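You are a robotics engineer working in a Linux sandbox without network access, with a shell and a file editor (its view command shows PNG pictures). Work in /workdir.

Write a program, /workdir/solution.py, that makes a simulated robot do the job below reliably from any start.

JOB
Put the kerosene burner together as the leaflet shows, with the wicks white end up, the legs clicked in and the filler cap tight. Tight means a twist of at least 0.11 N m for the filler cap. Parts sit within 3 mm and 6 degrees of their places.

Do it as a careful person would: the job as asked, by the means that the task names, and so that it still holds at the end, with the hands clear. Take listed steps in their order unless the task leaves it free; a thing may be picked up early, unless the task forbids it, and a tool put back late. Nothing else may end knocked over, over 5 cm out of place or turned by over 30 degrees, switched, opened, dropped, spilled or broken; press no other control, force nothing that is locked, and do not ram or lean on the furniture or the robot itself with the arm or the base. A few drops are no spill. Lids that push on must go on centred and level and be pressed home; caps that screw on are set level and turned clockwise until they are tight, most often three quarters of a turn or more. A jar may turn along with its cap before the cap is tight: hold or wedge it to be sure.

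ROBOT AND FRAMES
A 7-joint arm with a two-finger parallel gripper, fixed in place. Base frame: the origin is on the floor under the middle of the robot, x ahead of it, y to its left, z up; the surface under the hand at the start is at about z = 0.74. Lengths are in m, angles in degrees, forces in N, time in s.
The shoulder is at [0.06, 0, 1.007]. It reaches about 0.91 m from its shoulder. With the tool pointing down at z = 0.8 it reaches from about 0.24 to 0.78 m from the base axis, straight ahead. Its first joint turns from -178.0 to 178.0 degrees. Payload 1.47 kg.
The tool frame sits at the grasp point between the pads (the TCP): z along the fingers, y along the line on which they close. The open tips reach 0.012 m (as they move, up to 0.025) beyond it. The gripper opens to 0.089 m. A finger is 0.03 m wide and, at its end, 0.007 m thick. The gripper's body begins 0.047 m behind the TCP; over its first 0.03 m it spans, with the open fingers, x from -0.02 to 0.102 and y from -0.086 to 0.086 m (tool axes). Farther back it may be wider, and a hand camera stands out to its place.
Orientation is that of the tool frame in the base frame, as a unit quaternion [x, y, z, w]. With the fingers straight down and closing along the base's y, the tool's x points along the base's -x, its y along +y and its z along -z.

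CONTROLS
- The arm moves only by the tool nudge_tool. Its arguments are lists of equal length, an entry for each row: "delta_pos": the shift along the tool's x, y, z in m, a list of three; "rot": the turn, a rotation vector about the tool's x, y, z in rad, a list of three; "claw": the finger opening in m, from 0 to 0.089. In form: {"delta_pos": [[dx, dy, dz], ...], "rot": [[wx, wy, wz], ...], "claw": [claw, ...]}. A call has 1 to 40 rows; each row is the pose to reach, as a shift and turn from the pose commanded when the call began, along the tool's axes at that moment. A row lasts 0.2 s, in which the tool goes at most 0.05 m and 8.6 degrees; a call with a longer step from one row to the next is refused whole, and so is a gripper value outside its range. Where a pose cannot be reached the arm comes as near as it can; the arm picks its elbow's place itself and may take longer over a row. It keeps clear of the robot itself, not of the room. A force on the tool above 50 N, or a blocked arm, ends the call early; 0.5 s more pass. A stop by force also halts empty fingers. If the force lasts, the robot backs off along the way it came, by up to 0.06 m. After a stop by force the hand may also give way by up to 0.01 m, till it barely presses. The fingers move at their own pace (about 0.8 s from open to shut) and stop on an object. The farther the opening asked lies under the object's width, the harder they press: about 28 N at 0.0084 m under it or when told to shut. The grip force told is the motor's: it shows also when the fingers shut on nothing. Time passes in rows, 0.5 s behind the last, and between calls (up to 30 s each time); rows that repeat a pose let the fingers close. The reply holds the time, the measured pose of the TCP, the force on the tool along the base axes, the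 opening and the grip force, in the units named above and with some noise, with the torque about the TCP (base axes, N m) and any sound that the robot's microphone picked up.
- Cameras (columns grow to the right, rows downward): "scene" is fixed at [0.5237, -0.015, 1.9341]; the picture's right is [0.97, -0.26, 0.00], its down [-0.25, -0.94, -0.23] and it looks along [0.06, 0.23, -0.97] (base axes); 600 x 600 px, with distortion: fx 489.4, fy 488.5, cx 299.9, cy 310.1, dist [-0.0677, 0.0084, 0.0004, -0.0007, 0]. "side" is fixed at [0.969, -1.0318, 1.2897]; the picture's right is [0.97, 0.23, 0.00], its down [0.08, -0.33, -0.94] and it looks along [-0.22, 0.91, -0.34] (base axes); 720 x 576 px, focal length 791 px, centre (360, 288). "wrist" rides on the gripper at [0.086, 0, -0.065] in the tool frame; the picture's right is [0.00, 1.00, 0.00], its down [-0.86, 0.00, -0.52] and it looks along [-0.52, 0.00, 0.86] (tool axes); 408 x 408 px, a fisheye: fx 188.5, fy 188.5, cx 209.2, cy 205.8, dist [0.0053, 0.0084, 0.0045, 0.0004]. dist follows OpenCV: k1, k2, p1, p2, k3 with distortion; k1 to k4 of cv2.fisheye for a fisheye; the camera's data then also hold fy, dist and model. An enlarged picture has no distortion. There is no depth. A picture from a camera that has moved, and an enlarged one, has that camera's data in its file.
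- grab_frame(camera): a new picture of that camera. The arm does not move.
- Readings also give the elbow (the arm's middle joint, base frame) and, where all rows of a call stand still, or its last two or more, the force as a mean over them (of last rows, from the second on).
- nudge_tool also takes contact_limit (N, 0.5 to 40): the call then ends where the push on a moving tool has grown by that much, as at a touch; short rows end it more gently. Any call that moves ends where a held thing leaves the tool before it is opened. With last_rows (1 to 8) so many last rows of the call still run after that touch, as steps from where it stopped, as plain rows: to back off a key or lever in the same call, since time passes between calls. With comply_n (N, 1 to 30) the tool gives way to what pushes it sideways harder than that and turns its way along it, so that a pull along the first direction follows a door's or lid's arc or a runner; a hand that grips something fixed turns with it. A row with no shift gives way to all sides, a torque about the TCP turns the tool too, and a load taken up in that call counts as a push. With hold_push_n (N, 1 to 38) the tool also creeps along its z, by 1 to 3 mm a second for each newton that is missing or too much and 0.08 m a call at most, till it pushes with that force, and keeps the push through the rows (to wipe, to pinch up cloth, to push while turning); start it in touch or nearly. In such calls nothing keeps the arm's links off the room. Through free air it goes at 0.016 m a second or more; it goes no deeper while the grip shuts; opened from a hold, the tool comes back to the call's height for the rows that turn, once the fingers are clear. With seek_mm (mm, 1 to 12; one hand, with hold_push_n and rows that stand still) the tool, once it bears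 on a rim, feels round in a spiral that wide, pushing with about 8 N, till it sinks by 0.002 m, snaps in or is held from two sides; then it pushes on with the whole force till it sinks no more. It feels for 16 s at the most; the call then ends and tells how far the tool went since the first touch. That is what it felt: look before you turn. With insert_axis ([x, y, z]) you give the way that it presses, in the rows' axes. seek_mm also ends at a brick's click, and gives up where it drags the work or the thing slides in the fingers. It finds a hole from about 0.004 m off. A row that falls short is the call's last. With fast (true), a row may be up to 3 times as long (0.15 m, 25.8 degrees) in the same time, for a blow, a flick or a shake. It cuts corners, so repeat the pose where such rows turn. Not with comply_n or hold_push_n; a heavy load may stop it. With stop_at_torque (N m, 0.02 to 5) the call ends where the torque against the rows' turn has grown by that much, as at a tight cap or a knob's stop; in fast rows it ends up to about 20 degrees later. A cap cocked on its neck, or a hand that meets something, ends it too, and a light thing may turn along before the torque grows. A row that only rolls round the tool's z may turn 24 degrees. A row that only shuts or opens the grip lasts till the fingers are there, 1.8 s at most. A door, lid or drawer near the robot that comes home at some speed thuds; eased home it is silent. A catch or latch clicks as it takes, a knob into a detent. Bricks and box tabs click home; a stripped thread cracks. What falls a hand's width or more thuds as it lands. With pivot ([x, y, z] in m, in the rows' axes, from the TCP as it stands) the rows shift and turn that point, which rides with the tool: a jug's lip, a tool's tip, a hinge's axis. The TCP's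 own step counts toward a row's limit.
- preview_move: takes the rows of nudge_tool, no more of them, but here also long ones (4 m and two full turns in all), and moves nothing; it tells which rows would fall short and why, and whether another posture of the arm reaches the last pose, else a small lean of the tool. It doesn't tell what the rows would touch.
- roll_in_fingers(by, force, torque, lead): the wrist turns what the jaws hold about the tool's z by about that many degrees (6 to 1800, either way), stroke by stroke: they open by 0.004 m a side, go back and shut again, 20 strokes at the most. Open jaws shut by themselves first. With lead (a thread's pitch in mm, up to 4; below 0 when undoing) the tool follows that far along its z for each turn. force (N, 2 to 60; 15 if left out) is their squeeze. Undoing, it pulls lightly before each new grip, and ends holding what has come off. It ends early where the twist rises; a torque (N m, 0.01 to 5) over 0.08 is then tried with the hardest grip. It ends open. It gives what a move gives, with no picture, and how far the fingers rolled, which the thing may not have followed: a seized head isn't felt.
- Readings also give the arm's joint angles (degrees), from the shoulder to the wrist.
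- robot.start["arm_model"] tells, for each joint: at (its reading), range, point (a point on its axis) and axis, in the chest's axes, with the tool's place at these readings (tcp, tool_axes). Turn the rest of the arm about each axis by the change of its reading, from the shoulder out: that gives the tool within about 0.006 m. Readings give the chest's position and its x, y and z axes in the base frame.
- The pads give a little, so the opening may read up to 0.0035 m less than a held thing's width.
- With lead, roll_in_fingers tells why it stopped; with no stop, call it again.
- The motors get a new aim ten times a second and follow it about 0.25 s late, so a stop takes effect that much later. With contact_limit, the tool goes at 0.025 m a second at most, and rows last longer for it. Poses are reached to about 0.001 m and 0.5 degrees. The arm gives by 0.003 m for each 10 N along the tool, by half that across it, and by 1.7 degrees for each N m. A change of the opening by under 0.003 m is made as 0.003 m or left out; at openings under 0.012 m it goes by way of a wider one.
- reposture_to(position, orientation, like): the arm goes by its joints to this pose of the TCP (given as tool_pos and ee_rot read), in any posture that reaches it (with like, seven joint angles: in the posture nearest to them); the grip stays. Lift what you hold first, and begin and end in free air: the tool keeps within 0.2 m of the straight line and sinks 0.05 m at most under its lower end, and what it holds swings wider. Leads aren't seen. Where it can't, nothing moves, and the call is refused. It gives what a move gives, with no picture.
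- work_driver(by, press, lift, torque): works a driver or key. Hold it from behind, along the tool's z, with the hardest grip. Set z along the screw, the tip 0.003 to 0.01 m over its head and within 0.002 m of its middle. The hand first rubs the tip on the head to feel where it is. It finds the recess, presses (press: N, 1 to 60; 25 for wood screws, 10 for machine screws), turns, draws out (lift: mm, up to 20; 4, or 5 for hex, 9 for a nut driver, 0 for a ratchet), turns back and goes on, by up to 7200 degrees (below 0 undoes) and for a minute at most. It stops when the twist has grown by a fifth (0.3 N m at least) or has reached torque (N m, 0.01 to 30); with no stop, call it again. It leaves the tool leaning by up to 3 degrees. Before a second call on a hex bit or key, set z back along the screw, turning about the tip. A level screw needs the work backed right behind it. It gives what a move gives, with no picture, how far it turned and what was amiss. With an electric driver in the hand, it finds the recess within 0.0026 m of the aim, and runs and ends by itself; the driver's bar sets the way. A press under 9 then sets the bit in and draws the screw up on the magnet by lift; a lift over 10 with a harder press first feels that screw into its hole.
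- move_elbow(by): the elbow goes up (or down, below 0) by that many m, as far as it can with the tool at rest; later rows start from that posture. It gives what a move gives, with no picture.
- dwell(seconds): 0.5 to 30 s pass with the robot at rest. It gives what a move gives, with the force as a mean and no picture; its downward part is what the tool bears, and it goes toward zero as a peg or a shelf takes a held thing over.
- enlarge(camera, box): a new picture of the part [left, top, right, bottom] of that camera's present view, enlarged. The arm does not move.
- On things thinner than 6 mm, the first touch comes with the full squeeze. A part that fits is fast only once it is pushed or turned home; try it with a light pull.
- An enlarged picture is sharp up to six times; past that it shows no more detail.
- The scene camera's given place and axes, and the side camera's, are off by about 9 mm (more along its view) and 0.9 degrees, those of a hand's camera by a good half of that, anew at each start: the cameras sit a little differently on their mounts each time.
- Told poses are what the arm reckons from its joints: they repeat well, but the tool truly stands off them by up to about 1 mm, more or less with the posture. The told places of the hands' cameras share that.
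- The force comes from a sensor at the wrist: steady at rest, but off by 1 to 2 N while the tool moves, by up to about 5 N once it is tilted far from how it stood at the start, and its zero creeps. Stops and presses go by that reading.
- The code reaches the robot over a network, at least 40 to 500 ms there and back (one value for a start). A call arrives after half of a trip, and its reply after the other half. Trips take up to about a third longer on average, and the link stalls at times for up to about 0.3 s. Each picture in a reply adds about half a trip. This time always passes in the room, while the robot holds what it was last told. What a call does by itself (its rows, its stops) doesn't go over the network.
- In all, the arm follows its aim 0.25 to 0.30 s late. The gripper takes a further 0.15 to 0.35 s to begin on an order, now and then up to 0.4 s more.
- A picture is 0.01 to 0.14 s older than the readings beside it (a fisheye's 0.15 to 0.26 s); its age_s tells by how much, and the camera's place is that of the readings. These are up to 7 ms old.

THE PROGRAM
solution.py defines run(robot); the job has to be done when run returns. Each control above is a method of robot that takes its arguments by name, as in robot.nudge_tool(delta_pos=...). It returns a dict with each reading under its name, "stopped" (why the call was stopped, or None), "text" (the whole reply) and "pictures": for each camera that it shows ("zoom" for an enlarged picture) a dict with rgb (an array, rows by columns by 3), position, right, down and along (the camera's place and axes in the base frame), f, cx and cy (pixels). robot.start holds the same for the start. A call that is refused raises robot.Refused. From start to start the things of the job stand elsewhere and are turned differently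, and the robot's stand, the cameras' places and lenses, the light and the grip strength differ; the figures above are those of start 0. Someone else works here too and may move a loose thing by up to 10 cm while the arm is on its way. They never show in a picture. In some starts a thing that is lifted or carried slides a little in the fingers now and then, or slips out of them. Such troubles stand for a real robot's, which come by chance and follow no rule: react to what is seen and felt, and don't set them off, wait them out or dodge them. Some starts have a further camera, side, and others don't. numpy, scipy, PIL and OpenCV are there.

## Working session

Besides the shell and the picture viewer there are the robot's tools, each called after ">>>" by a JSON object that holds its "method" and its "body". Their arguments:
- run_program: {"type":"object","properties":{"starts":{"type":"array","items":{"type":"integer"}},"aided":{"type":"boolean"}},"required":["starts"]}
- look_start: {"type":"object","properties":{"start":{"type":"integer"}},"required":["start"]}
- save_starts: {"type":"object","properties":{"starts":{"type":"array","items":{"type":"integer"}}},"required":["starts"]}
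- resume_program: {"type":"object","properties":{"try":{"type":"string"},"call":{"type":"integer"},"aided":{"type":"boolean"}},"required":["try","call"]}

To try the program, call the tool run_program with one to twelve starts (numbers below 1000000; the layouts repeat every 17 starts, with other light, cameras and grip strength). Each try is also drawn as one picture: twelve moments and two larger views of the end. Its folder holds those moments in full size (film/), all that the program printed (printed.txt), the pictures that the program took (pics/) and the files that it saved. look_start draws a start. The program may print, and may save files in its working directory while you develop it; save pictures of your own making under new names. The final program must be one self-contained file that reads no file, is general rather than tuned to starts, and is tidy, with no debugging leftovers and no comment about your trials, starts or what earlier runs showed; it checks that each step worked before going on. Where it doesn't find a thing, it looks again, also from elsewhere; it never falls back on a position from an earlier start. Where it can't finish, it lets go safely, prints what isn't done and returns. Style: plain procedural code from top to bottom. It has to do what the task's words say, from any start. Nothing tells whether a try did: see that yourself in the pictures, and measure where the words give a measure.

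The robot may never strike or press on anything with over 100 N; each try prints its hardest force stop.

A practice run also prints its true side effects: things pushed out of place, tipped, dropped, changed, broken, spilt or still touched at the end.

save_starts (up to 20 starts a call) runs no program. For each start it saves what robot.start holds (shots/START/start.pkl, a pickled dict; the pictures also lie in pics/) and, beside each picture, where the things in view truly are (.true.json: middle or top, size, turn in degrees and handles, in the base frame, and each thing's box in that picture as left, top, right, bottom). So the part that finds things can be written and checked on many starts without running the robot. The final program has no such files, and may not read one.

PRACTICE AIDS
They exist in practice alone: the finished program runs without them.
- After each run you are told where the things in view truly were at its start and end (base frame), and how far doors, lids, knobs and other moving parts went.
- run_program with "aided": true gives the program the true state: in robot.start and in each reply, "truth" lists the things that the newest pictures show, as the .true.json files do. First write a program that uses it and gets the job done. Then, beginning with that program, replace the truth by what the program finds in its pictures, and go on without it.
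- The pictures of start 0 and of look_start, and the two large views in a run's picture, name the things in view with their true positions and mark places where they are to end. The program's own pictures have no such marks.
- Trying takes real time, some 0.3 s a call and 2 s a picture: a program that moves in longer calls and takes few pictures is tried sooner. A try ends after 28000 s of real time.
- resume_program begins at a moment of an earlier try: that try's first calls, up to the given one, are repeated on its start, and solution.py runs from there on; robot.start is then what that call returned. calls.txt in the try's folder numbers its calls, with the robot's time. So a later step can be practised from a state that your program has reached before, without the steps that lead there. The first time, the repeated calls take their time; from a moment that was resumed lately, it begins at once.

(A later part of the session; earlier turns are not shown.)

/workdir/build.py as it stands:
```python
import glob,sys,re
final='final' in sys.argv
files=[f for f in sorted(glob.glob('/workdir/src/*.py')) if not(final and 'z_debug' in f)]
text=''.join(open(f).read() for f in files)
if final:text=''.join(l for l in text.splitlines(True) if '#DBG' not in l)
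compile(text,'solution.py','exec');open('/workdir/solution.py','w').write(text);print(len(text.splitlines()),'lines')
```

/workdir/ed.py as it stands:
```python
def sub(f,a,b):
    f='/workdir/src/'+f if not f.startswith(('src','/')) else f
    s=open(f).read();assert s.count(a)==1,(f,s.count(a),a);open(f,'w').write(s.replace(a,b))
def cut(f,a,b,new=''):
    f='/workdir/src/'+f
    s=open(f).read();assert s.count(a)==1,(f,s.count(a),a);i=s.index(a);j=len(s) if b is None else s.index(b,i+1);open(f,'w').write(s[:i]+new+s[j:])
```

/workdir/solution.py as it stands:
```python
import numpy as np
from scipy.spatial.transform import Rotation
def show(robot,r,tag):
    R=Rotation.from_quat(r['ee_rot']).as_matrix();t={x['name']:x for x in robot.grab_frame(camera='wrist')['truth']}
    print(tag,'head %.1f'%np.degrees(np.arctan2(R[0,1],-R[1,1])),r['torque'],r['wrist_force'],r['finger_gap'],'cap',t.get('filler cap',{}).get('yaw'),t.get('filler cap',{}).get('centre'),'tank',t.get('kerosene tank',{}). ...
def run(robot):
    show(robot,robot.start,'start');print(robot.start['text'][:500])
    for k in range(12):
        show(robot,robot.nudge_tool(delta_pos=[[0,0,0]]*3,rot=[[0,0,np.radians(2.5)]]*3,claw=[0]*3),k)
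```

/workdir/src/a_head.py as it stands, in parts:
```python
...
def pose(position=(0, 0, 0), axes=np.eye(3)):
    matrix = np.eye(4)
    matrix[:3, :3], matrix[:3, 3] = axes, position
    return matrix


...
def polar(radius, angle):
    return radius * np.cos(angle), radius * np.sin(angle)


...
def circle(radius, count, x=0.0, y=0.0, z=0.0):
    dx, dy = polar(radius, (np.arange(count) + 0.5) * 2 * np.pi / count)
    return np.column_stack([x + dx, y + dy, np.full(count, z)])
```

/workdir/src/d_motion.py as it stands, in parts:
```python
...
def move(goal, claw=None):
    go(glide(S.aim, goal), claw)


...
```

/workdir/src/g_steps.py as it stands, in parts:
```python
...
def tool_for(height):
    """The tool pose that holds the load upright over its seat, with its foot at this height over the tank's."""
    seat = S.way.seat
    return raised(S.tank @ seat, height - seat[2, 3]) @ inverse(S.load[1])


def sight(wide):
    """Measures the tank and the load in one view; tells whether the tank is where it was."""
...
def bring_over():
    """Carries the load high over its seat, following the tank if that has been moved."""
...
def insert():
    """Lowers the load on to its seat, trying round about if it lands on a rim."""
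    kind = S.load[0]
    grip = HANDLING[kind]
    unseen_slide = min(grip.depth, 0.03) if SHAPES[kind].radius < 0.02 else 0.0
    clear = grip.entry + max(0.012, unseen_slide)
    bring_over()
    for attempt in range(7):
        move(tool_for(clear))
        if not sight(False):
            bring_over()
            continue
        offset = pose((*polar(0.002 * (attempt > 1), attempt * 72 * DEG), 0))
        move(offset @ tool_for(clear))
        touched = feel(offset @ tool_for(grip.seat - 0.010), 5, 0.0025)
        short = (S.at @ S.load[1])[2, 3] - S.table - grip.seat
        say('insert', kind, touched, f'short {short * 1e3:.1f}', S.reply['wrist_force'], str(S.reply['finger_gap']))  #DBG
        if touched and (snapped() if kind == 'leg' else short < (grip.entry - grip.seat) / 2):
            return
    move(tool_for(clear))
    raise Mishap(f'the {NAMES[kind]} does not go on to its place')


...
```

```bash
cd /workdir && cat src/d_motion.py src/e_plan.py
```

```text
# ---------------------------------------------------------------- the arm and the room

OPEN = 0.089
LEAST_SPARE = 0.008


def hand_axes(heading, lean=0.0):
    """Fingers down and the camera's side towards heading; lean lifts that side."""
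    return turn(heading * UP) @ np.diag([1.0, -1.0, -1.0]) @ turn((0, lean, 0))


def heading_of(tool):
    return np.arctan2(tool[0, 1], -tool[1, 1])


def swivel(tool):
    """The hand's heading against the arm's; the last joint takes it up."""
    return wrap(heading_of(tool) - bearing(tool[:3, 3]))


def wrist_of(tool):
    """The middle of the wrist joint in the tool frame, and the way from there to the shoulder."""
    way = tool[:3, :3].T @ (SHOULDER - tool[:3, 3]) + 0.2468 * UP
    offset = 0.076 * np.array([way[0], way[1], 0]) / np.hypot(way[0], way[1])
    return offset - 0.2468 * UP, way - offset


def spare(tool):
    """How much farther the arm could stretch."""
    return 0.649 - np.linalg.norm(wrist_of(tool)[1])


def wrist_bend(tool):
    """How far the hand is bent down or aside against the forearm; below 0 the wrist would have to flip."""
    way = -tool[:3, :3] @ wrist_of(tool)[1]
    length, outwards = np.linalg.norm(way), np.arctan2(way[1], way[0])
    slope = (np.arccos(-way[2] / length) - 12.7 * DEG
             - np.arccos(np.clip((length ** 2 + 0.3513 ** 2 - 0.2977 ** 2) / (2 * length * 0.3513), -1, 1)))
    x, y, z = tool[:3, 2] @ turn(outwards * UP)
    return -x * np.cos(slope) - z * np.sin(slope) + 0.3 * abs(y)


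@lru_cache
def hand_points(opening):
    """Points all over the hand and its camera, in the tool frame."""
    points = []
    for low, high in [*hand_boxes(opening), np.array([(0.025, -0.02, -0.12), (0.104, 0.02, -0.05)])]:
        counts = (high - low) / (0.006 if high[2] > -0.03 else 0.011)
        grid = np.stack(np.meshgrid(*map(np.linspace, low, high, counts.astype(int) + 2)), axis=-1).reshape(-1, 3)
        points.append(grid[((grid == low) | (grid == high)).any(axis=1)])
    return np.concatenate(points)


def body_points(tool, opening):
    """The hand and the wrist as balls: their middles and radii."""
    wrist, way = wrist_of(tool)
    side = np.cross(UP, wrist) / 0.076 * 0.04
    balls = np.array([-0.18 * UP, -0.24 * UP, wrist + side, wrist - side])
    hand = hand_points(round(opening, 3))
    return carry_points(tool, np.concatenate([hand, balls])), np.repeat([0, 0.05], [len(hand), len(balls)])


def fitted_things():
    return [('tank', S.tank)] + [(kind, S.tank @ seat) for kind, seat in S.fitted]


def things_but(part=None):
    return fitted_things() + [(thing.kind, thing.frame) for thing in S.loose if thing is not part]


def pillars(things):
    """Things as upright tubes (x, y, inner radius, outer radius, top), with the holders of wicks and legs."""
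    rows = []
    for kind, frame in things:
        for x, y, inner, outer, low, high in SHAPES[kind].drums:
            ends = carry_points(frame, np.linspace((x, y, low), (x, y, high), 1 if tilt_of(frame) < 0.1 else 6)[::-1])
            if tilt_of(frame) < 0.1:
                rows.append((*ends[0, :2], inner, outer, frame[2, 3] + high))
            else:
                rows += [(*end[:2], 0, outer, end[2] + outer * np.sin(tilt_of(frame))) for end in ends]
    holes = [frame for kind, frame in S.homes + things if in_holder(kind, frame)]
    return np.array(rows + [(*frame[:2, 3], 0, 0.03, S.table + HOLDER_TOP) for frame in holes])


def in_holder(kind, frame):
    return SHAPES[kind].foot > 0 and tilt_of(frame) < 0.3 and frame[2, 3] < S.table + HOLDER_TOP


def gaps(points, radii, tubes):
    """The least distance between the balls and each of the tubes."""
    low = points[:, 2] - radii < tubes[:, 4].max() + 0.03
    if not low.any():
        return np.full(len(tubes), 0.03)
    points, radii = points[low, None], radii[low, None]
    out = np.hypot(points[..., 0] - tubes[:, 0], points[..., 1] - tubes[:, 1])
    aside = np.maximum(out - tubes[:, 3], np.where(tubes[:, 2] > 0, tubes[:, 2] - out, -1))
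    above = points[..., 2] - tubes[:, 4]
    gap = np.hypot(np.maximum(aside, 0), np.maximum(above, 0)) + np.minimum(np.maximum(aside, above), 0)
    return (gap - radii).min(axis=0)


def board_gap(points, radii=0.0):
    x, y, z = carry_points(inverse(S.board), points).T
    face = (z * BOARD_BACK - y * BOARD_TOP) / np.hypot(BOARD_BACK, BOARD_TOP)
    return (np.max([abs(x) - BOARD_HALF, face, z - BOARD_TOP], axis=0) - radii).min()


def load_points(tool, load):
    """The hand's points and those of the load (kind, pose in the tool frame), if there is one."""
    points = carry_points(tool, hand_points(0.03))
    return points if load is None else np.concatenate([points, hull_points(load[0], tool @ load[1])])


def overhead(tool, load=None):
    """The same pose at the height at which hand and load pass over everything on the table."""
    tallest = max(S.table + 0.12, pillars(things_but())[:, 4].max())
    return raised(tool, tallest + (0.028 if load else 0.02) - load_points(tool, load)[:, 2].min())


def drawn_in(tool, load=None):
    """The pose drawn towards the shoulder till it is within reach and clear of the leaflet."""
    tool = tool.copy()
    while spare(tool) < LEAST_SPARE - 0.001 or board_gap(load_points(tool, load)) < 0.02:
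        if np.linalg.norm(tool[:2, 3] - SHOULDER[:2]) < 0.3:
            break
        tool[:2, 3] -= polar(0.004, bearing(tool[:3, 3]))
    return tool


# ---------------------------------------------------------------- moving

def note(reply):
    S.reply = reply
    if 'heard' in reply['text']: say('HEARD', [row for row in reply['text'].split('\n') if row.startswith('heard')])  #DBG
    S.at = pose(reply['tool_pos'], Rotation.from_quat(reply['ee_rot']).as_matrix())


def between(start, goal, share):
    change = turn_vector(start[:3, :3].T @ goal[:3, :3])
    return pose(start[:3, 3] + share * (goal[:3, 3] - start[:3, 3]), start[:3, :3] @ turn(share * change))


def line(start, goal, step=0.045, swing=8 * DEG):
    """Even rows from one pose to another."""
    change = inverse(start) @ goal
    count = int(max(np.linalg.norm(change[:3, 3]) / step, np.linalg.norm(turn_vector(change[:3, :3])) / swing)) + 1
    return [between(start, goal, (k + 1) / count) for k in range(count)]


def eased(count):
    return (1 - np.cos(np.linspace(0, np.pi, count + 1)[1:])) / 2


def glide(start, goal):
    """Rows from one pose to another that start and end gently."""
    return [between(start, goal, share) for share in eased(len(line(start, goal, 0.022, 5 * DEG)) + 1)]


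def follow(path, claw=None, **options):
    """Takes the tool through the poses, one a row; tells whether it was stopped on the way."""
    S.claw = S.claw if claw is None else claw
    path = [row for start, goal in zip([S.aim] + path, path) for row in line(start, goal)]
    for first in range(0, len(path), 40):
        part = path[first:first + 40]
        rows = [inverse(S.aim) @ goal for goal in part]
        note(S.robot.nudge_tool(delta_pos=[row[:3, 3].tolist() for row in rows],
                                rot=[turn_vector(row[:3, :3]).tolist() for row in rows],
                                claw=[float(S.claw)] * len(rows), **options))
        if S.reply['stopped']:
            way = [between(start, goal, share) for start, goal in zip([S.aim] + part, part)
                   for share in np.linspace(0, 1, 20)]
            S.aim = min(way, key=lambda point: np.linalg.norm((point - S.at)[:3] * (0.05, 0.05, 0.05, 1)))
            if np.linalg.norm(S.aim[:3, 3] - S.at[:3, 3]) > 0.004:
                S.aim = S.at.copy()
            if 'asked' not in S.reply['stopped']: say('STOPPED', S.reply['stopped'][:170])  #DBG
        else:
            S.aim = part[-1]
        if S.load and (S.reply['finger_gap'] < 0.4 * S.way.hold.width or 'left the tool' in str(S.reply['stopped'])):
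            kind, S.load = S.load[0], None
            raise Mishap(f'the {NAMES[kind]} slipped out of the fingers')
        if S.reply['stopped']:
            return True
    return False


def go(path, claw=None):
    """Follows a path through free air and comes to rest at its end."""
    if follow(path + path[-1:], claw) or np.linalg.norm((S.at - S.aim)[:3, 3]) > 0.008:
        raise Mishap('the arm did not get where it was sent')


def move(goal, claw=None):
    go(glide(S.aim, goal), claw)


def feel(goal, limit, step=0.004):
    """A slow straight move that ends at a touch; tells whether there was one."""
    return follow(line(S.aim, goal, step, 2 * DEG) + [goal], contact_limit=limit)


def set_fingers(opening):
    follow([S.aim] * 2, opening)


def travel(goal, claw=None):
    """Up, round the shoulder over everything on the table, and down to the goal."""
    start, end = (max(tool, overhead(tool, S.load), key=lambda frame: frame[2, 3]) for tool in (S.aim, goal))
    if start is not S.aim and S.aim[2, 3] < start[2, 3] - 0.002:
        move(drawn_in(start, S.load) if spare(start) < LEAST_SPARE - 0.001 else start)
    first, last = (np.array([np.linalg.norm(tool[:2, 3] - SHOULDER[:2]), bearing(tool[:3, 3]), tool[2, 3],
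                             swivel(tool), *turn_vector(hand_axes(heading_of(tool)).T @ tool[:3, :3])])
                   for tool in (S.aim, end))
    change = last - first
    count = max(np.linalg.norm(change[:3] * (1, max(first[0], last[0]), 1)) / 0.025,
                np.hypot(change[1] + change[3], np.linalg.norm(change[4:])) / (5 * DEG))
    path = []
    for share in eased(int(count) + 2):
        radius, angle, height, spin, *tilt = first + share * change
        place = SHOULDER[:2] + polar(radius, angle)
        path.append(drawn_in(pose((*place, height), hand_axes(angle + spin) @ turn(tilt)), S.load))
    go(path + glide(path[-1], goal), claw)


def jump(goal):
    """Goes by the joints to a pose in free air, elbow up; this also sets the commanded pose anew."""
    like = np.degrees([bearing(goal[:3, 3]), 0, 0, 80 * DEG, 0, 80 * DEG, -swivel(goal)])
    joints = S.reply['joint angles']
    if abs(joints[2]) < 30:
        like[1::2] = joints[1::2]
    try:
        note(S.robot.reposture_to(position=goal[:3, 3].tolist(), like=like.tolist(),
                                  orientation=Rotation.from_matrix(goal[:3, :3]).as_quat().tolist()))
    except S.robot.Refused as refusal:  #DBG
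        say('refused', refusal)  #DBG
        return False  #DBG
    except S.robot.Refused:
        return False
    S.aim = S.at.copy() if S.reply['stopped'] else goal
    return not S.reply['stopped']


def go_above(tool, claw=None):
    """Goes high above a pose and sets the arm's posture anew."""
    above = drawn_in(overhead(tool, S.load), S.load)
    travel(above, claw)
    jump(above)


def unleaned(tool):
    return pose(tool[:3, 3], hand_axes(heading_of(tool)))


def look(points):
    """An enlarged view from the hand camera that takes in the points."""
    lens = S.robot.start['pictures']['wrist']
    local = carry_points(inverse(S.at @ S.camera @ S.mount), points)
    flat = np.clip(local[:, :2] / np.maximum(local[:, 2:], 0.02), -1.3, 1.3)
    half = max(np.ptp(flat, axis=0).max() / 2, 0.19)
    corners = (flat.max(axis=0) + flat.min(axis=0)) / 2 + half * np.array([(-1, -1), (1, -1), (1, 1), (-1, 1)])
    slope = np.linalg.norm(corners, axis=1, keepdims=True) + 1e-9
    u, v = ((lens['cx'], lens['cy']) + lens['f'] * corners * np.arctan(slope) / slope).T
    box = np.clip([u[0] + u[3], v[0] + v[1], u[1] + u[2], v[2] + v[3]], 0, 2 * len(lens['rgb'])) / 2
    reply = S.robot.enlarge(camera='wrist', box=[int(edge) for edge in box])
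    keep_shot(reply)  #DBG
    return view_of(reply['pictures']['zoom'], S.at, S.reply['finger_gap'])


# ---------------------------------------------------------------- choosing a grip
# width: what the fingers read on the part; depth: how far below its top the finger tips go;
# wide, release: how much wider they open to take it and to let it go; wall: radius at which a wall is pinched;
# entry, seat: the height of its foot over the tank's as it meets its place, and when it is home

def handling(width, depth, wide, release, entry, seat, wall=0.0):
    return Bag(width=width, depth=depth, wide=wide, release=release, entry=entry, seat=seat, wall=wall)


HANDLING = {
    'cap': handling(0.0304, 0.011, 0.016, 0.009, 0.078, 0.0715),
    'wick': handling(0.012, 0.021, 0.014, 0.008, 0.090, 0.066),
    'inner': handling(0.048, 0.025, 0.018, 0.010, 0.097, 0.090),
    'outer': handling(0.0052, 0.022, 0.017, 0.008, 0.090, 0.084, wall=0.0447),
    'spreader': handling(0.014, 0.011, 0.018, 0.010, 0.160, 0.154),
    'jacket': handling(0.0044, 0.0125, 0.018, 0.009, 0.084, 0.078, wall=0.0575),
    'leg': handling(0.0148, 0.040, 0.016, 0.011, 0.075, 0.062),
    'ring': handling(0.006, 0.018, 0.016, 0.011, 0.197, 0.1853),
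}
SPINS = np.arange(0, 360, 7.5) * DEG
LEANS = np.arange(0, 56, 5) * DEG


def hold_at(cost, point, heading, lean, width, shift=0.0):
    """A hold whose finger tips' edge runs through a point of the part, shift behind the middle of that edge."""
    axes = hand_axes(heading, lean)
    return Bag(cost=cost, width=width, tool=pose(point + axes @ (shift, 0, -tip_depth(width)), axes))


def fin_holds(cost, lean, radius):
    grip = HANDLING['ring']
    point = np.array([*polar(radius, FINS[0]), SHAPES['ring'].height - grip.depth + 0.0155 * np.sin(lean)])
    return [hold_at(cost + extra, point, FINS[0] + side, lean, grip.width) for side, extra in ((np.pi, 0), (0, 0.5))]


@lru_cache
def sliding_holds():
    """Holds that will do to slide the ring: by a fin's outer end, or across the plate between two fins."""
    fins, found = pillars([('ring', pose())])[1:], []
    for lean in LEANS:
        cost = lean / (10 * DEG)
        found += fin_holds(cost, lean, 0.09)
        for angle in FINS[0] + np.arange(20, 101, 10) * DEG:
            for side in (90 * DEG, -90 * DEG):
                point = np.array([*polar(0.0924, angle), 0.002 + 0.0155 * np.sin(lean)])
                hold = hold_at(cost + 1, point, angle + side, lean, 0.039)
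                points = carry_points(hold.tool, hand_points(0.039 + HANDLING['ring'].wide))
                if gaps(points, np.zeros(len(points)), fins).min() > 0.004:
                    found.append(hold)
    return sorted(found, key=lambda hold: hold.cost)


@lru_cache
def holds(kind):
    """The ways to hold a part, with the tool's pose in the part's frame, cheapest first."""
    grip, found = HANDLING[kind], []
    height = SHAPES[kind].height - grip.depth
    for lean in LEANS:
        cost, shift = lean / (10 * DEG), grip.depth * np.sin(lean) / 2
        if kind == 'ring':
            found += fin_holds(cost, lean, 0.058)
        elif grip.wall:
            corner = 0.0155 * np.sin(lean) * (kind == 'jacket')
            found += [hold_at(cost + 400 * corner, np.array([0, side, height + corner]), 0, lean, grip.width)
                      for side in (grip.wall, -grip.wall)]
        else:
            shift = min(0.013, lean * 0.03) if kind in ('cap', 'spreader') else shift
            found.append(hold_at(cost, height * UP, 0, lean, grip.width, shift))
    return sorted(found, key=lambda hold: hold.cost)


@lru_cache
def rising_holds(kind):
    """Holds that lean so far that they take a part as it lies, and then stand it up."""
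    grip, model, found = HANDLING[kind], SHAPES[kind], []
    depths = {'wick': (0.012, 0.004), 'leg': (0.03, 0.015, 0.045, 0.06)}.get(kind, (0.012, 0.0))
    for lean in np.array([*range(-55, -29, 5), *range(35, 91, 5)]) * DEG:
        cost, way = (abs(lean) / (30 * DEG) - 1.5) ** 2, np.sign(lean)
        if not grip.wall:
            found += [hold_at(cost + rank / 2, np.array([way * min(model.radius - 0.002, 0.012), 0, model.height - depth]),
                              0, lean, grip.width, -0.0155 * way) for rank, depth in enumerate(depths)]
        elif abs(lean) < 56 * DEG:
            found += [hold_at(4 * cost, np.array([0, side, model.height - 0.016]), 0, lean, grip.width, 0.0155 * way)
                      for side in (grip.wall, -grip.wall)]
    return sorted(found, key=lambda hold: hold.cost)


def spun(kind, frame):
    """The poses that are the same as this one to a part."""
    return [frame @ upright(0, 0, 0, spin) for spin in (np.radians([0, 120, 240]) if kind == 'ring' else SPINS)]


def reach_cost(tools):
    """How awkward the poses are for the arm."""
    slack, twist = min(map(spare, tools)), max(abs(swivel(tool)) for tool in tools)
    if slack < LEAST_SPARE or twist > 160 * DEG or min(map(wrist_bend, tools)) < 0.05:
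        return np.inf
    return (twist / (120 * DEG)) ** 2 + max(0, 0.025 - slack) / 0.012 + (max(0, slack - 0.35) / 0.05) ** 2


def crowding_cost(tool, opening, tubes):
    """How near the hand comes to other things; over 30 where it would touch one."""
    points, radii = body_points(tool, opening)
    if (points[:, 2] - radii).min() < S.table + 0.001:
        return np.inf
    gap = np.append(gaps(points, radii, tubes), board_gap(points, radii) - 0.015)
    return (np.maximum(0, 1 - gap / 0.012) ** 2).sum() * 4 + 30 * (gap.min() < 0)


def best_spin(kind, frame, hold, opening, things, lift, bound=np.inf):
    """The cheapest (cost, pose of the part) for the hand to be at a part with this hold, and to lift it."""
    options = [(reach_cost([part @ hold, raised(part @ hold, lift)]), part) for part in spun(kind, frame)]
    tubes, best = pillars(things), (np.inf, None)
    for cost, part in sorted(options, key=lambda pair: pair[0]):
        if cost >= min(bound, best[0]):
            break
        eye = Bag(frame=raised(part @ hold, 0.03) @ S.camera, tool=None)
        cost += crowding_cost(part @ hold, opening, tubes)
        cost += 2 * hidden(carry_points(part, circle(SHAPES[kind].radius, 6, z=0.02)), eye, things).mean()
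        if cost < best[0]:
            best = cost, part
    return best


def plan_seat(kind, seat, hold, width, bound=np.inf):
    """The cheapest (cost, seat turned about its axis) for a part that is held in this way."""
    tool = S.tank @ seat @ hold
    lift = overhead(tool, (kind, inverse(hold)))[2, 3] - tool[2, 3]
    cost, end = best_spin(kind, S.tank @ seat, hold, width + HANDLING[kind].release, things_but(), lift, bound)
    return cost, seat if end is None else inverse(S.tank) @ end


def plan(part, seat):
    """The cheapest way to take a part and to set it on its seat, or None."""
    best, least, kind = None, 30, part.kind
    for hold in holds(kind):
        if hold.cost >= least:
            break
        taking, start = best_spin(kind, part.frame, hold.tool, hold.width + HANDLING[kind].wide,
                                  things_but(part), 0.05, least - hold.cost)
        if hold.cost + taking < least:
            putting, end = plan_seat(kind, seat, hold.tool, hold.width, least - hold.cost - taking)
            if hold.cost + taking + putting < least:
                best, least = Bag(hold=hold, start=start, seat=end), hold.cost + taking + putting
    return best


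def plan_slide(ring):
    """A way to slide the ring a little over the table so that a fin comes nearer and faces the arm, or None."""
    def remoteness(frame):
        inwards = bearing(frame[:3, 3]) + np.pi
        askew = min(abs(wrap(yaw_of(frame) + fin - inwards)) for fin in FINS)
        return np.linalg.norm(frame[:2, 3] - SHOULDER[:2]) + 0.1 * askew ** 2

    def rim_gap(frame):
        points = carry_points(frame, circle(SHAPES['ring'].radius, 48, z=0.006))
        return min(gaps(points, np.zeros(len(points)), tubes).min(), board_gap(points))

    tubes, inwards = pillars(things_but(ring)), bearing(ring.frame[:3, 3]) + np.pi
    goals = [pose((*polar(far, inwards + side * DEG), 0)) @ ring.frame @ upright(0, 0, 0, spin * DEG)
             for far in (0.045, 0.03, 0.015, 0) for side in (0, -30, 30) for spin in range(-60, 61, 10)]
    room = min(0.008, rim_gap(ring.frame) - 0.001)
    goals = [goal for goal in goals if remoteness(goal) < remoteness(ring.frame) - 0.02 and rim_gap(goal) > room]
    grips = [(hold, start) for hold in sliding_holds() for start in spun('ring', ring.frame)
             if reach_cost([start @ hold.tool, raised(start @ hold.tool, 0.035)]) < 3]
    for goal in sorted(goals, key=remoteness):
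        for hold, start in grips:
            end, opening = goal @ inverse(ring.frame) @ start, hold.width + HANDLING['ring'].wide
            tools = [between(start, end, share) @ hold.tool for share in (0, 0.5, 1)]
            if (reach_cost(tools + [raised(tools[2], 0.035)]) < 3
                    and max(crowding_cost(tool, opening, tubes) for tool in tools) < 10):
                return Bag(hold=hold, start=start, end=end)
    return None


def plan_rising(part):
    """The cheapest way to take a fallen part and to stand it where one of its kind stood, or None."""
    kind, model, things = part.kind, SHAPES[part.kind], things_but(part)
    opening, tubes = HANDLING[kind].width + HANDLING[kind].release + 0.002, pillars(things)
    homes, ends = [frame for other, frame in S.homes if other == kind], [part.frame]
    if not model.foot:
        homes.append(upright(*carry_points(part.frame, model.height / 2 * UP)[:2], S.table))
        ends.append(part.frame @ pose(model.height * UP, turn((np.pi, 0, 0))))
    homes = [home for home in homes if all(apart(home, frame) > model.radius + min(SHAPES[other].radius, 0.122) + 0.003
                                           for other, frame in things)]
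    best, least = None, 30
    for hold in rising_holds(kind):
        taking = []
        for start in [frame for end in ends for frame in spun(kind, end)[::2]]:
            tool = start @ hold.tool
            cost = hold.cost + 4 * tool[2, 1] ** 2 + reach_cost([tool, raised(tool, 0.05)])
            if cost < least and tool[2, 2] < 0 and abs(tool[2, 1]) < (0.1 if model.foot else 0.75):
                taking.append((cost + crowding_cost(tool, opening, tubes), start))
        cost, start = min(taking, key=lambda pair: pair[0], default=(np.inf, None))
        for home in homes if cost < least else ():
            putting, end = best_spin(kind, home, hold.tool, opening, things, 0.05, least - cost)
            if cost + putting < least:
                best, least = Bag(hold=hold, start=start, end=end, opening=opening), cost + putting
    say('rising', least, best and [round(np.arcsin(best.hold.tool[2, 0]) / DEG)] + [(round(swivel(frame @ best.hold.tool) / DEG), round(spare(frame @ best.hold.tool), 3)) for frame in (best.start, best.end)])  #DBG
    return best


def seats():
    """The parts and their poses on the tank, in the leaflet's order."""
    sockets = sorted(SOCKETS, key=lambda xy: -np.linalg.norm(carry_points(S.tank, (*xy, 0)) - SHOULDER))
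    places = ([('cap', NECK)] + [('wick', hole) for hole in HOLES]
              + [(kind, (0, 0)) for kind in ('inner', 'outer', 'spreader', 'jacket')]
              + [('leg', socket) for socket in sockets] + [('ring', (0, 0))])
    return [(kind, upright(*place, HANDLING[kind].seat)) for kind, place in places]
```

```bash
cd /workdir && cat src/f_find.py src/z_debug.py
```

```text
# ---------------------------------------------------------------- finding things

SURE = 0.48  # the share of a thing's edges that must agree with a picture


def table_middle():
    camera = S.robot.start['pictures']['scene']
    return camera['position'] + camera['along'] * (TABLE_HEIGHT - camera['position'][2]) / camera['along'][2]


def park(side):
    """Takes the arm out of the scene camera's view, to the easier (0) or the other (1) side of the table."""
    if S.tank is not None:
        follow(glide(S.aim, drawn_in(max(S.aim, overhead(S.aim), key=lambda tool: tool[2, 3]))))
    middle = bearing(table_middle())
    angles = sorted([middle + 80 * DEG, middle - 80 * DEG], key=abs)
    for angle in angles[side:] + angles[:side] + [middle]:
        if jump(pose((*(SHOULDER[:2] + polar(0.32, angle)), TABLE_HEIGHT + 0.36), hand_axes(angle))):
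            return


def missing():
    """How many parts of each kind are not on the burner yet."""
    return {kind: count - [other for other, _ in S.fitted].count(kind) for kind, count in COUNTS.items()}


def on_burner(part):
    return part.frame[2, 3] > S.table + 0.04 and apart(part.frame, S.tank) < 0.12


def in_range(frame):
    return 0.27 < np.linalg.norm(frame[:2, 3] - SHOULDER[:2]) < 1.1


def survey(side=0):
    """Takes the rough places of the tank, the leaflet and the loose parts from the scene camera."""
    park(side)
    size = len(S.robot.start['pictures']['scene']['rgb'])
    tile = size // 2 + 10
    tiles = [S.robot.enlarge(camera='scene', box=[x, y, x + tile, y + tile])['pictures']['zoom']
             for x in (0, size - tile) for y in (0, size - tile)]
    S.overview = view = view_of(stitch(tiles))
    keep_scene(view)  #DBG
    view.frame = S.scene_error @ view.frame
    yaws = yaw_of(S.tank) + np.arange(-45, 46, 3) * DEG if S.fitted else None
    tank, board, things = read_overview(view, table_middle(), missing(), yaws)
    view.maps = {}
    if tank is None:
        raise Mishap('the kerosene tank is not in sight')
    if not S.fitted or apart(tank, S.tank) > 0.015:
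        S.tank = tank
    S.board = board
    S.loose = [*filter(on_burner, S.loose), *(Bag(kind=kind, frame=frame) for kind, frame in things if in_range(frame))]
    say('survey', [(t.kind, t.frame[:2, 3].round(3).tolist()) for t in S.loose], 'tank', S.tank[:2, 3].round(3))  #DBG


def around(middle, radius, height=0.0):
    return np.concatenate([circle(radius, 12, *middle[:2], S.table + z) for z in (0, height)])


def fit_from_afar(view, tank):
    """Fits the tank in a view whose camera may sit nearer or farther than it is told."""
    sight_line = view.frame[:3, 3] - carry_points(tank, 0.075 * UP)
    shifts = lattice(*[np.arange(-14, 14.1, 1.4) / 1000] * 2, np.arange(-16, 17, 4) / 1000, 0, 0, 0)
    shifts[:, :3] = shifts[:, :3] * (1, 1, 0) + shifts[:, 2:3] * sight_line / np.linalg.norm(sight_line)
    spins = lattice(*[(-0.001, 0, 0.001)] * 3, 0, 0, np.arange(-10, 10.1, 1) * DEG)
    fits = [locate(view, 'tank', start, spins, freedom=(0.01, 0.01, 0.01, 0.02, 0.02, 0.2), doubt=0)
            for start in search(view, 'tank', tank, shifts, (), pose(tank[:3, 3]), 0.0)]
    return max(fits, key=lambda pair: pair[1], default=(tank, 0.0))


def learn_camera():
    """Looks at the tank from several sides to find both it and the hand camera exactly."""
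    rough, first, views, tanks = S.tank, None, [], []
    stances = [(0, 0, 0.21), (-40, 0, 0.15), (-150, -20, 0.19), (-90, 0, 0.16), (0, 30, 0.2), (60, -25, 0.19),
               (110, 0, 0.16)]
    for spin, lean, height in stances * 2:
        axes = hand_axes(bearing(S.tank[:3, 3]) + spin * DEG, lean * DEG)
        goal = drawn_in(pose((*(S.tank[:2, 3] - 0.02 * axes[:2, 0]), S.table + height), axes))
        if first is None:
            jump(goal)
        travel(goal, OPEN)
        for radius in (0.125, 0.22) if views else (0.2,):
            view = look(around(S.tank[:3, 3], radius, 0.06))
            S.hand_tint = table_tint(view)[:2] if S.hand_tint is None else S.hand_tint
            yaws = yaw_of(S.tank) + np.arange(-9, 10, 3) * DEG * (1 if radius < 0.21 else 4)
            frame = scan(view, SHAPES['tank'], S.tank[:3, 3], radius - 0.08, yaws=yaws)[0][1]
            frame, support = fit_from_afar(view, frame)
            record('cal', view, [('tank', frame)], support)  #DBG
            if support > SURE:
                break
        else:
            continue
        first = frame if first is None else first
        if views and apart(frame, S.tank) > 0.03:
            views, tanks = [], []
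        views.append(view)
        tanks.append(frame)
        S.tank = upright(*frame[:2, 3], S.table, yaw_of(frame))
        if len(views) == len(stances):
            break
    if len(views) < 4:
        raise Mishap('the hand camera does not show the kerosene tank')
    mount, tank, supports = calibrate(views, tanks)
    say('mount', (mount[:3, 3] * 1e3).round(1), tank[:3, 3].round(4), np.round(supports, 2))  #DBG
    if np.median(supports) < 0.6:
        raise Mishap('the views of the kerosene tank do not agree')
    S.mount, S.tank, S.table = mount, tank, tank[2, 3]
    error = (tank if apart(tank, first) < 0.02 else first)[:2, 3] - rough[:2, 3]
    S.scene_error = pose((*error, 0)) @ S.scene_error
    S.overview.frame = S.scene_error @ S.overview.told
    for frame in [S.board] + [thing.frame for thing in S.loose]:
        frame[:3, 3] += (*error, S.table - rough[2, 3])


def floor_of(kind, frame):
    """The height under which a part is hidden in its holder."""
    return S.table + HOLDER_TOP - 0.001 if in_holder(kind, frame) else 0.0


def open_ground(view, things=()):
    """The pixels that show neither the fingers, nor the tank, nor the given things."""
    covers = [hull_points(kind, frame) for kind, frame in [('tank', S.tank), *things]]
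    if view.tool is None:
        covers.append(board_points(S.board))
    else:
        covers += [carry_points(view.tool, np.stack(np.meshgrid(*zip(low, high)), axis=-1).reshape(-1, 3))
                   for low, high in hand_boxes(view.opening)[:-1]]
    return 1 - np.max([silhouette(view, points) for points in covers], axis=0)


def find_standing(view, kind, middle, span, count):
    """Up to count poses at which a hand camera's view shows a part of this kind standing on the table."""
    others = [(other, frame) for other, frame in things_but() if other != kind or frame[2, 3] > S.table + 0.03]
    found = []
    for score, frame in scan(view, SHAPES[kind], middle, span, count + 2, open_ground(view)):
        if score > 0.35 * SHAPES[kind].enough and apart(frame, S.tank) > 0.11 + SHAPES[kind].radius:
            found.append(locate(view, kind, frame, NEARBY, others, floor=floor_of(kind, frame), doubt=0))
    say('  find', kind, [round(float(support), 2) for _, support in found], quiet=True)  #DBG
    frames = []
    for frame, support in sorted(found, key=lambda pair: -pair[1]):
        if support > SURE and all(apart(frame, other) > 0.025 for other in frames):
            frames.append(upright(*frame[:2, 3], S.table + SHAPES[kind].foot, yaw_of(frame)))
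    return frames[:count]


def look_around(part):
    """Renews the places of the loose parts near this one; gives those of its own kind that were seen."""
    middle = part.frame[:3, 3]
    view = look(around(middle, 0.11 + SHAPES[part.kind].radius / 2, SHAPES[part.kind].height))
    seen = []
    for kind, count in missing().items():
        old = [thing for thing in S.loose if thing.kind == kind]
        if any(apart(thing.frame, part.frame) < 0.22 for thing in old):
            centre = middle if kind == part.kind else np.mean([thing.frame[:3, 3] for thing in old], axis=0)
            new = [Bag(kind=kind, frame=frame) for frame in find_standing(view, kind, centre, 0.15, count)]
            kept = [thing for thing in old if all(apart(thing.frame, other.frame) > 0.02 for other in new)]
            S.loose = [thing for thing in S.loose if thing.kind != kind] + (new + kept)[:count]
            seen += new
    record('wide ' + part.kind, view, [(thing.kind, thing.frame) for thing in seen])  #DBG
    return [thing for thing in seen if thing.kind == part.kind]


def look_closely(part):
    """Measures a loose part from just above; tells whether it is still there."""
    view = look(hull_points(part.kind, part.frame))
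    frame, support = locate(view, part.kind, part.frame, NEARBY, things_but(part), basis=pose(part.frame[:3, 3]),
                            floor=floor_of(part.kind, part.frame))
    record('near ' + part.kind, view, [(part.kind, frame)], support, (frame - part.frame)[:3, 3] * 1e3)  #DBG
    if support > SURE:
        part.frame = slid(part.frame, frame)
    return support > (0.62 if SHAPES[part.kind].foot else SURE)


def find_fallen(kind):
    """Seeks a part that has fallen over in the overview, and measures it from both sides with the hand camera."""
    model, others = LYING[kind], things_but()
    free = open_ground(S.overview, [thing for thing in others if thing[0] == 'ring'])
    for score, rough in scan(S.overview, model, S.tank[:2, 3], 0.75, 3, free):
        say('lying?', kind, score, rough[:2, 3].round(3).tolist())  #DBG
        if score < 0.62 or not in_range(rough):
            continue
        views = []
        for side in (90 * DEG, -90 * DEG):
            spin = np.clip(wrap(yaw_of(rough) + side - bearing(rough[:3, 3])), -140 * DEG, 140 * DEG)
            go_above(pose(rough[:3, 3], hand_axes(bearing(rough[:3, 3]) + spin)), OPEN)
            views.append(look(around(rough[:3, 3], SHAPES[kind].height / 2 + 0.05, 2 * model.radius)))
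            if len(views) == 1:
                rough = scan(views[0], coarse(model, 0.0015), rough[:3, 3], 0.05, 1, open_ground(views[0]))[0][1]
                record('lying1 ' + kind, views[0], [], rough[:2, 3].round(3).tolist())  #DBG
        frame, support = fit_lying(views, kind, rough, others)
        record('lying2 ' + kind, views[1], [(kind, frame)], support, tilt_of(frame) / DEG)  #DBG
        if support > 0.33:
            return Bag(kind=kind, frame=frame)
    raise Mishap(f'the {NAMES[kind]} was not found')


def find_tank(view, others=()):
    """Renews the tank's place from a view; tells whether the view shows it."""
    others = [*things_but()[1:], *others]
    changes = lattice(*[np.arange(-9, 9.1, 1) / 1000] * 2, 0, 0, 0, np.arange(-6, 6.1, 1.5) * DEG)
    frame, support = fit([view], 'tank', S.tank, others, (0.002, 0.002, 0.0003, 0.001, 0.001, 0.02))
    if support < 0.7:
        frame, support = locate(view, 'tank', frame, changes, others)
    if support < SURE:
        yaws = yaw_of(S.tank) + np.arange(-45, 46, 3) * DEG
        rough = scan(view, SHAPES['tank'], S.tank[:3, 3], 0.12, yaws=yaws)[0][1]
        frame, support = locate(view, 'tank', rough, changes, others)
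    S.note = f'tank {support:.2f} {((frame - S.tank)[:2, 3] * 1e3).round(1)} {wrap(yaw_of(frame) - yaw_of(S.tank)) / DEG:.1f}'  #DBG
    if support > SURE:
        S.tank = upright(*frame[:2, 3], S.table, yaw_of(frame))
    return support > SURE


def measure_load(view):
    """Renews how a wide part sits in the fingers, in which it may have slid or sagged."""
    kind = S.load[0]
    frame = S.at @ S.way.grip
    basis = upright(*carry_points(S.at, (tip_depth(view.opening) - 0.008) * UP), heading_of(S.at))
    slides, shifts = np.arange(-HANDLING[kind].depth, 0.001, 0.0007), np.arange(-2, 2.1, 0.5) / 1000
    sags = np.arange(-3, 3.1, 1) * DEG, np.arange(-8, 8.1, 1) * DEG * (2 if kind == 'ring' else 1)
    changes = [lattice(shifts, shifts, slides, 0, 0, 0), lattice(0, shifts[2:7:2], slides, *sags, 0)]
    if HANDLING[kind].wall:
        changes.append(lattice(0, shifts[2:7:2], (-0.0014, 0), *sags, np.arange(-10, 10.1, 1.25) * DEG))
    changes, swing = np.concatenate(changes), 0.05 if HANDLING[kind].wall else 0.02 if kind == 'ring' else 1e-4
    freedom = (0.001, 0.001, 0.002, 0.01, 0.01, swing)
    best, support = locate(view, kind, frame, changes, things_but(), freedom, basis, doubt=0.1)
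    change = inverse(basis) @ best @ inverse(frame) @ basis  #DBG
    S.note += f' load {support:.2f} {(change[:3, 3] * 1e3).round(1)} {(turn_vector(change[:3, :3]) / DEG).round(1)}'  #DBG
    if support > 0.4:
        S.load = kind, inverse(S.at) @ best


def find_on_seat(kind, seat):
    """The pose of a part that was let go on its seat, or None if it is not seen there."""
    grip, frame = HANDLING[kind], S.tank @ seat
    view = look(hull_points(kind, frame))
    nearby = np.arange(-6, 6.1, 1) / 1000
    changes = lattice(nearby, nearby, np.arange(0, grip.entry - seat[2, 3] + 0.002, 0.002), 0, 0, 0)
    found, support = locate(view, kind, frame, changes, things_but(), (0.002, 0.002, 0.002, 0.03, 0.03, 0.01),
                            floor=S.table + grip.entry if SHAPES[kind].foot else 0.0, doubt=0.15)
    record('seat ' + kind, view, [(kind, found)], support, (found - frame)[:3, 3] * 1e3, tilt_of(found) / DEG)  #DBG
    return found if support > 0.4 else None


LOG, LINES = [], []
np.set_printoptions(precision=3, suppress=True, linewidth=200)


def say(*words, quiet=False):
    text = ' '.join(f'{w:.2f}' if isinstance(w, float) else str(w.round(1)) if isinstance(w, np.ndarray) and abs(w).max() > 1.5 else str(w) for w in words)
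    LINES.append(f"[{S.reply.get('time_s', 0):.0f}] {text}" if hasattr(S, 'reply') else text)


def keep_shot(reply):
    S.shot = reply


def keep_scene(view):
    LOG.append(dict(tag='scene', view=dict(vars(view), tones=None, maps={}, image=cv2.imencode('.png', view.image.round().clip(0, 255).astype(np.uint8))[1]),
                    error=S.scene_error, table=S.table, fitted=list(S.fitted), tank=S.tank, time=S.reply['time_s']))
    say(f'#{len(LOG) - 1}', 'scene')


def keep_truth():
    view = look(around(S.at[:3, 3], 0.3))
    record('mishap', view, [])


def record(tag, view, items, *words):
    pic = dict(S.shot['pictures']['zoom'])
    pic['rgb'] = cv2.imencode('.png', pic['rgb'])[1]
    LOG.append(dict(tag=tag, pic=pic, tool=view.tool, gap=view.opening, items=items, mount=S.mount, table=S.table, tint=S.hand_tint,
                    tank=S.tank, board=S.board, fitted=list(S.fitted), loose=[(t.kind, t.frame) for t in S.loose], load=S.load,
                    truth=S.shot.get('truth'), taken=getattr(S, 'taken', None), aim=S.aim, q=S.reply['joint angles'], time=S.reply['time_s']))
    say(f'#{len(LOG) - 1}', tag, *words)


def finish_log():
    pickle.dump(LOG, open('log.pkl', 'wb'))
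    open('log.txt', 'w').write('\n'.join(LINES) + '\n')
    print('fitted', len(S.fitted), 'time', S.reply['time_s'])
```

```bash
cd /workdir && cat > /tmp/e1.py <<'EOF'
import sys; sys.path.insert(0,'/workdir')
from ed import *
sub('g_steps.py',"""    for attempt in range(7):
        move(tool_for(clear))
        if not sight(False):
            bring_over()
            continue
        offset = pose((*polar(0.002 * (attempt > 1), attempt * 72 * DEG), 0))
""","""    for offset in map(pose, [(0, 0, 0)] * 2 + [*circle(0.002, 5), *circle(0.0035, 8)]):
        move(tool_for(clear))
        if not sight(kind == 'spreader'):
            bring_over()
            continue
""")
EOF
python3 /tmp/e1.py && python3 build.py
```

```text
1816 lines
```

```bash
cd /workdir && ls shots | head -50 | tr '\n' ' '; ls shots/3 shots/3/pics; ls runs | tail -30 | tr '\n' ' '; ls pics v | head -60 | tr '\n' ' '; cat show.py | head -40; cat t_sum.py
```

```text
0 1 10 11 12 13 14 15 16 17 18 19 2 20 21 22 23 24 25 26 27 28 29 3 30 31 32 33 34 35 36 4 5 6 7 8 9 shots/3:
pics
start.pkl

shots/3/pics:
000_scene.json
000_scene.png
000_scene.true.json
000_side.json
000_side.png
000_side.true.json
000_wrist.json
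000_wrist.png
000_wrist.true.json
016_start10 016_start11 016_start13 016_start5 016_start7 017_start54 017_start70 017_start71 017_start72 017_start73 017_start74 017_start75 017_start76 017_start77 017_start78 017_start79 017_start80 018_start76 018_start77 018_start81 018_start82 018_start83 018_start84 018_start85 018_start86 018_start87 018_start88 018_start89 018_start90 019_start54 pics:  v: a.png b.png before.txt plan_after.txt plan_before.txt runs.txt t_cap.png t_inner.png t_jacket.png t_leg.png t_outer.png t_ring.png t_spr.png t_wick.png from dev import *
import sys
def load(run):
    L=pickle.load(open(f'runs/{run}/log.pkl','rb'))
    return L
def restore(l):
    S.mount,S.table,S.hand_tint,S.tank,S.board,S.fitted,S.load=l['mount'],l['table'],l['tint'],l['tank'],l['board'],list(l['fitted']),l['load']
    S.loose=[Bag(kind=k,frame=T) for k,T in l['loose']];S.at=l['tool'];S.aim=l['aim'];S.reply={}
    S.camera=pose((.086,0,-.065),np.array([[0,1,0],[-.856,0,-.517],[-.517,0,.856]]).T)
    return view_of(dict(l['pic'],rgb=cv2.imdecode(l['pic']['rgb'],1)),l['tool'],l['gap'])
if __name__=='__main__':
    ims=[];bare=False
    for a in sys.argv[1:]:
        if a=='raw':bare=not bare;continue
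        if 'start' in a:L=load(a);continue
        l=L[int(a)];v=restore(l);ims.append(draw(v,[] if bare else l['items'],[t for t in things_but() if t[0]!='tank' or all(k!='tank' for k,_ in l['items'])] if l['tag']!='cal' and l['tag'][:4] not in('wide','near') else [],k=1.5,text=a+' '+l['tag']))
    mont(ims,'v/a.png',3 if len(ims)!=4 else 2,612 if len(ims)<7 else 500)
import sys,glob,re,collections,numpy as np
# weakest supports and odd events per run prefix
for pre in sys.argv[1:]:
    low=collections.defaultdict(list)
    for f in sorted(glob.glob(f'runs/{pre}_start*/log.txt')):
        s=f.split('start')[1].split('/')[0]
        for l in open(f):
            m=re.search(r'#(\d+) (high|low) (\w+) tank ([\d.]+)(?:.* load ([\d.]+))?',l)
            if m:
                low[m[2]+' '+m[3]+' tank'].append((float(m[4]),s,m[1]))
                if m[5]:low[m[2]+' '+m[3]+' load'].append((float(m[5]),s,m[1]))
            m=re.search(r'#(\d+) (near|seat) (\w+) ([\d.]+)',l)
            if m:low[m[2]+' '+m[3]].append((float(m[4]),s,m[1]))
            m=re.search(r'insert (\w+) (\w+) short (-?[\d.]+)',l)
            if m and (m[2]!='True' or float(m[3])>2.5):print(s,l.strip()[:100])
            if re.search('MISSED|STOPPED|LOST|refused|MISHAP|tank moved',l):print(s,l.strip()[:110])
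    for k,v in sorted(low.items()):
        v.sort()
        if v[0][0]<0.62:print(k,'med',v[len(v)//2][0],[x for x in v[:4] if x[0]<.62])
```

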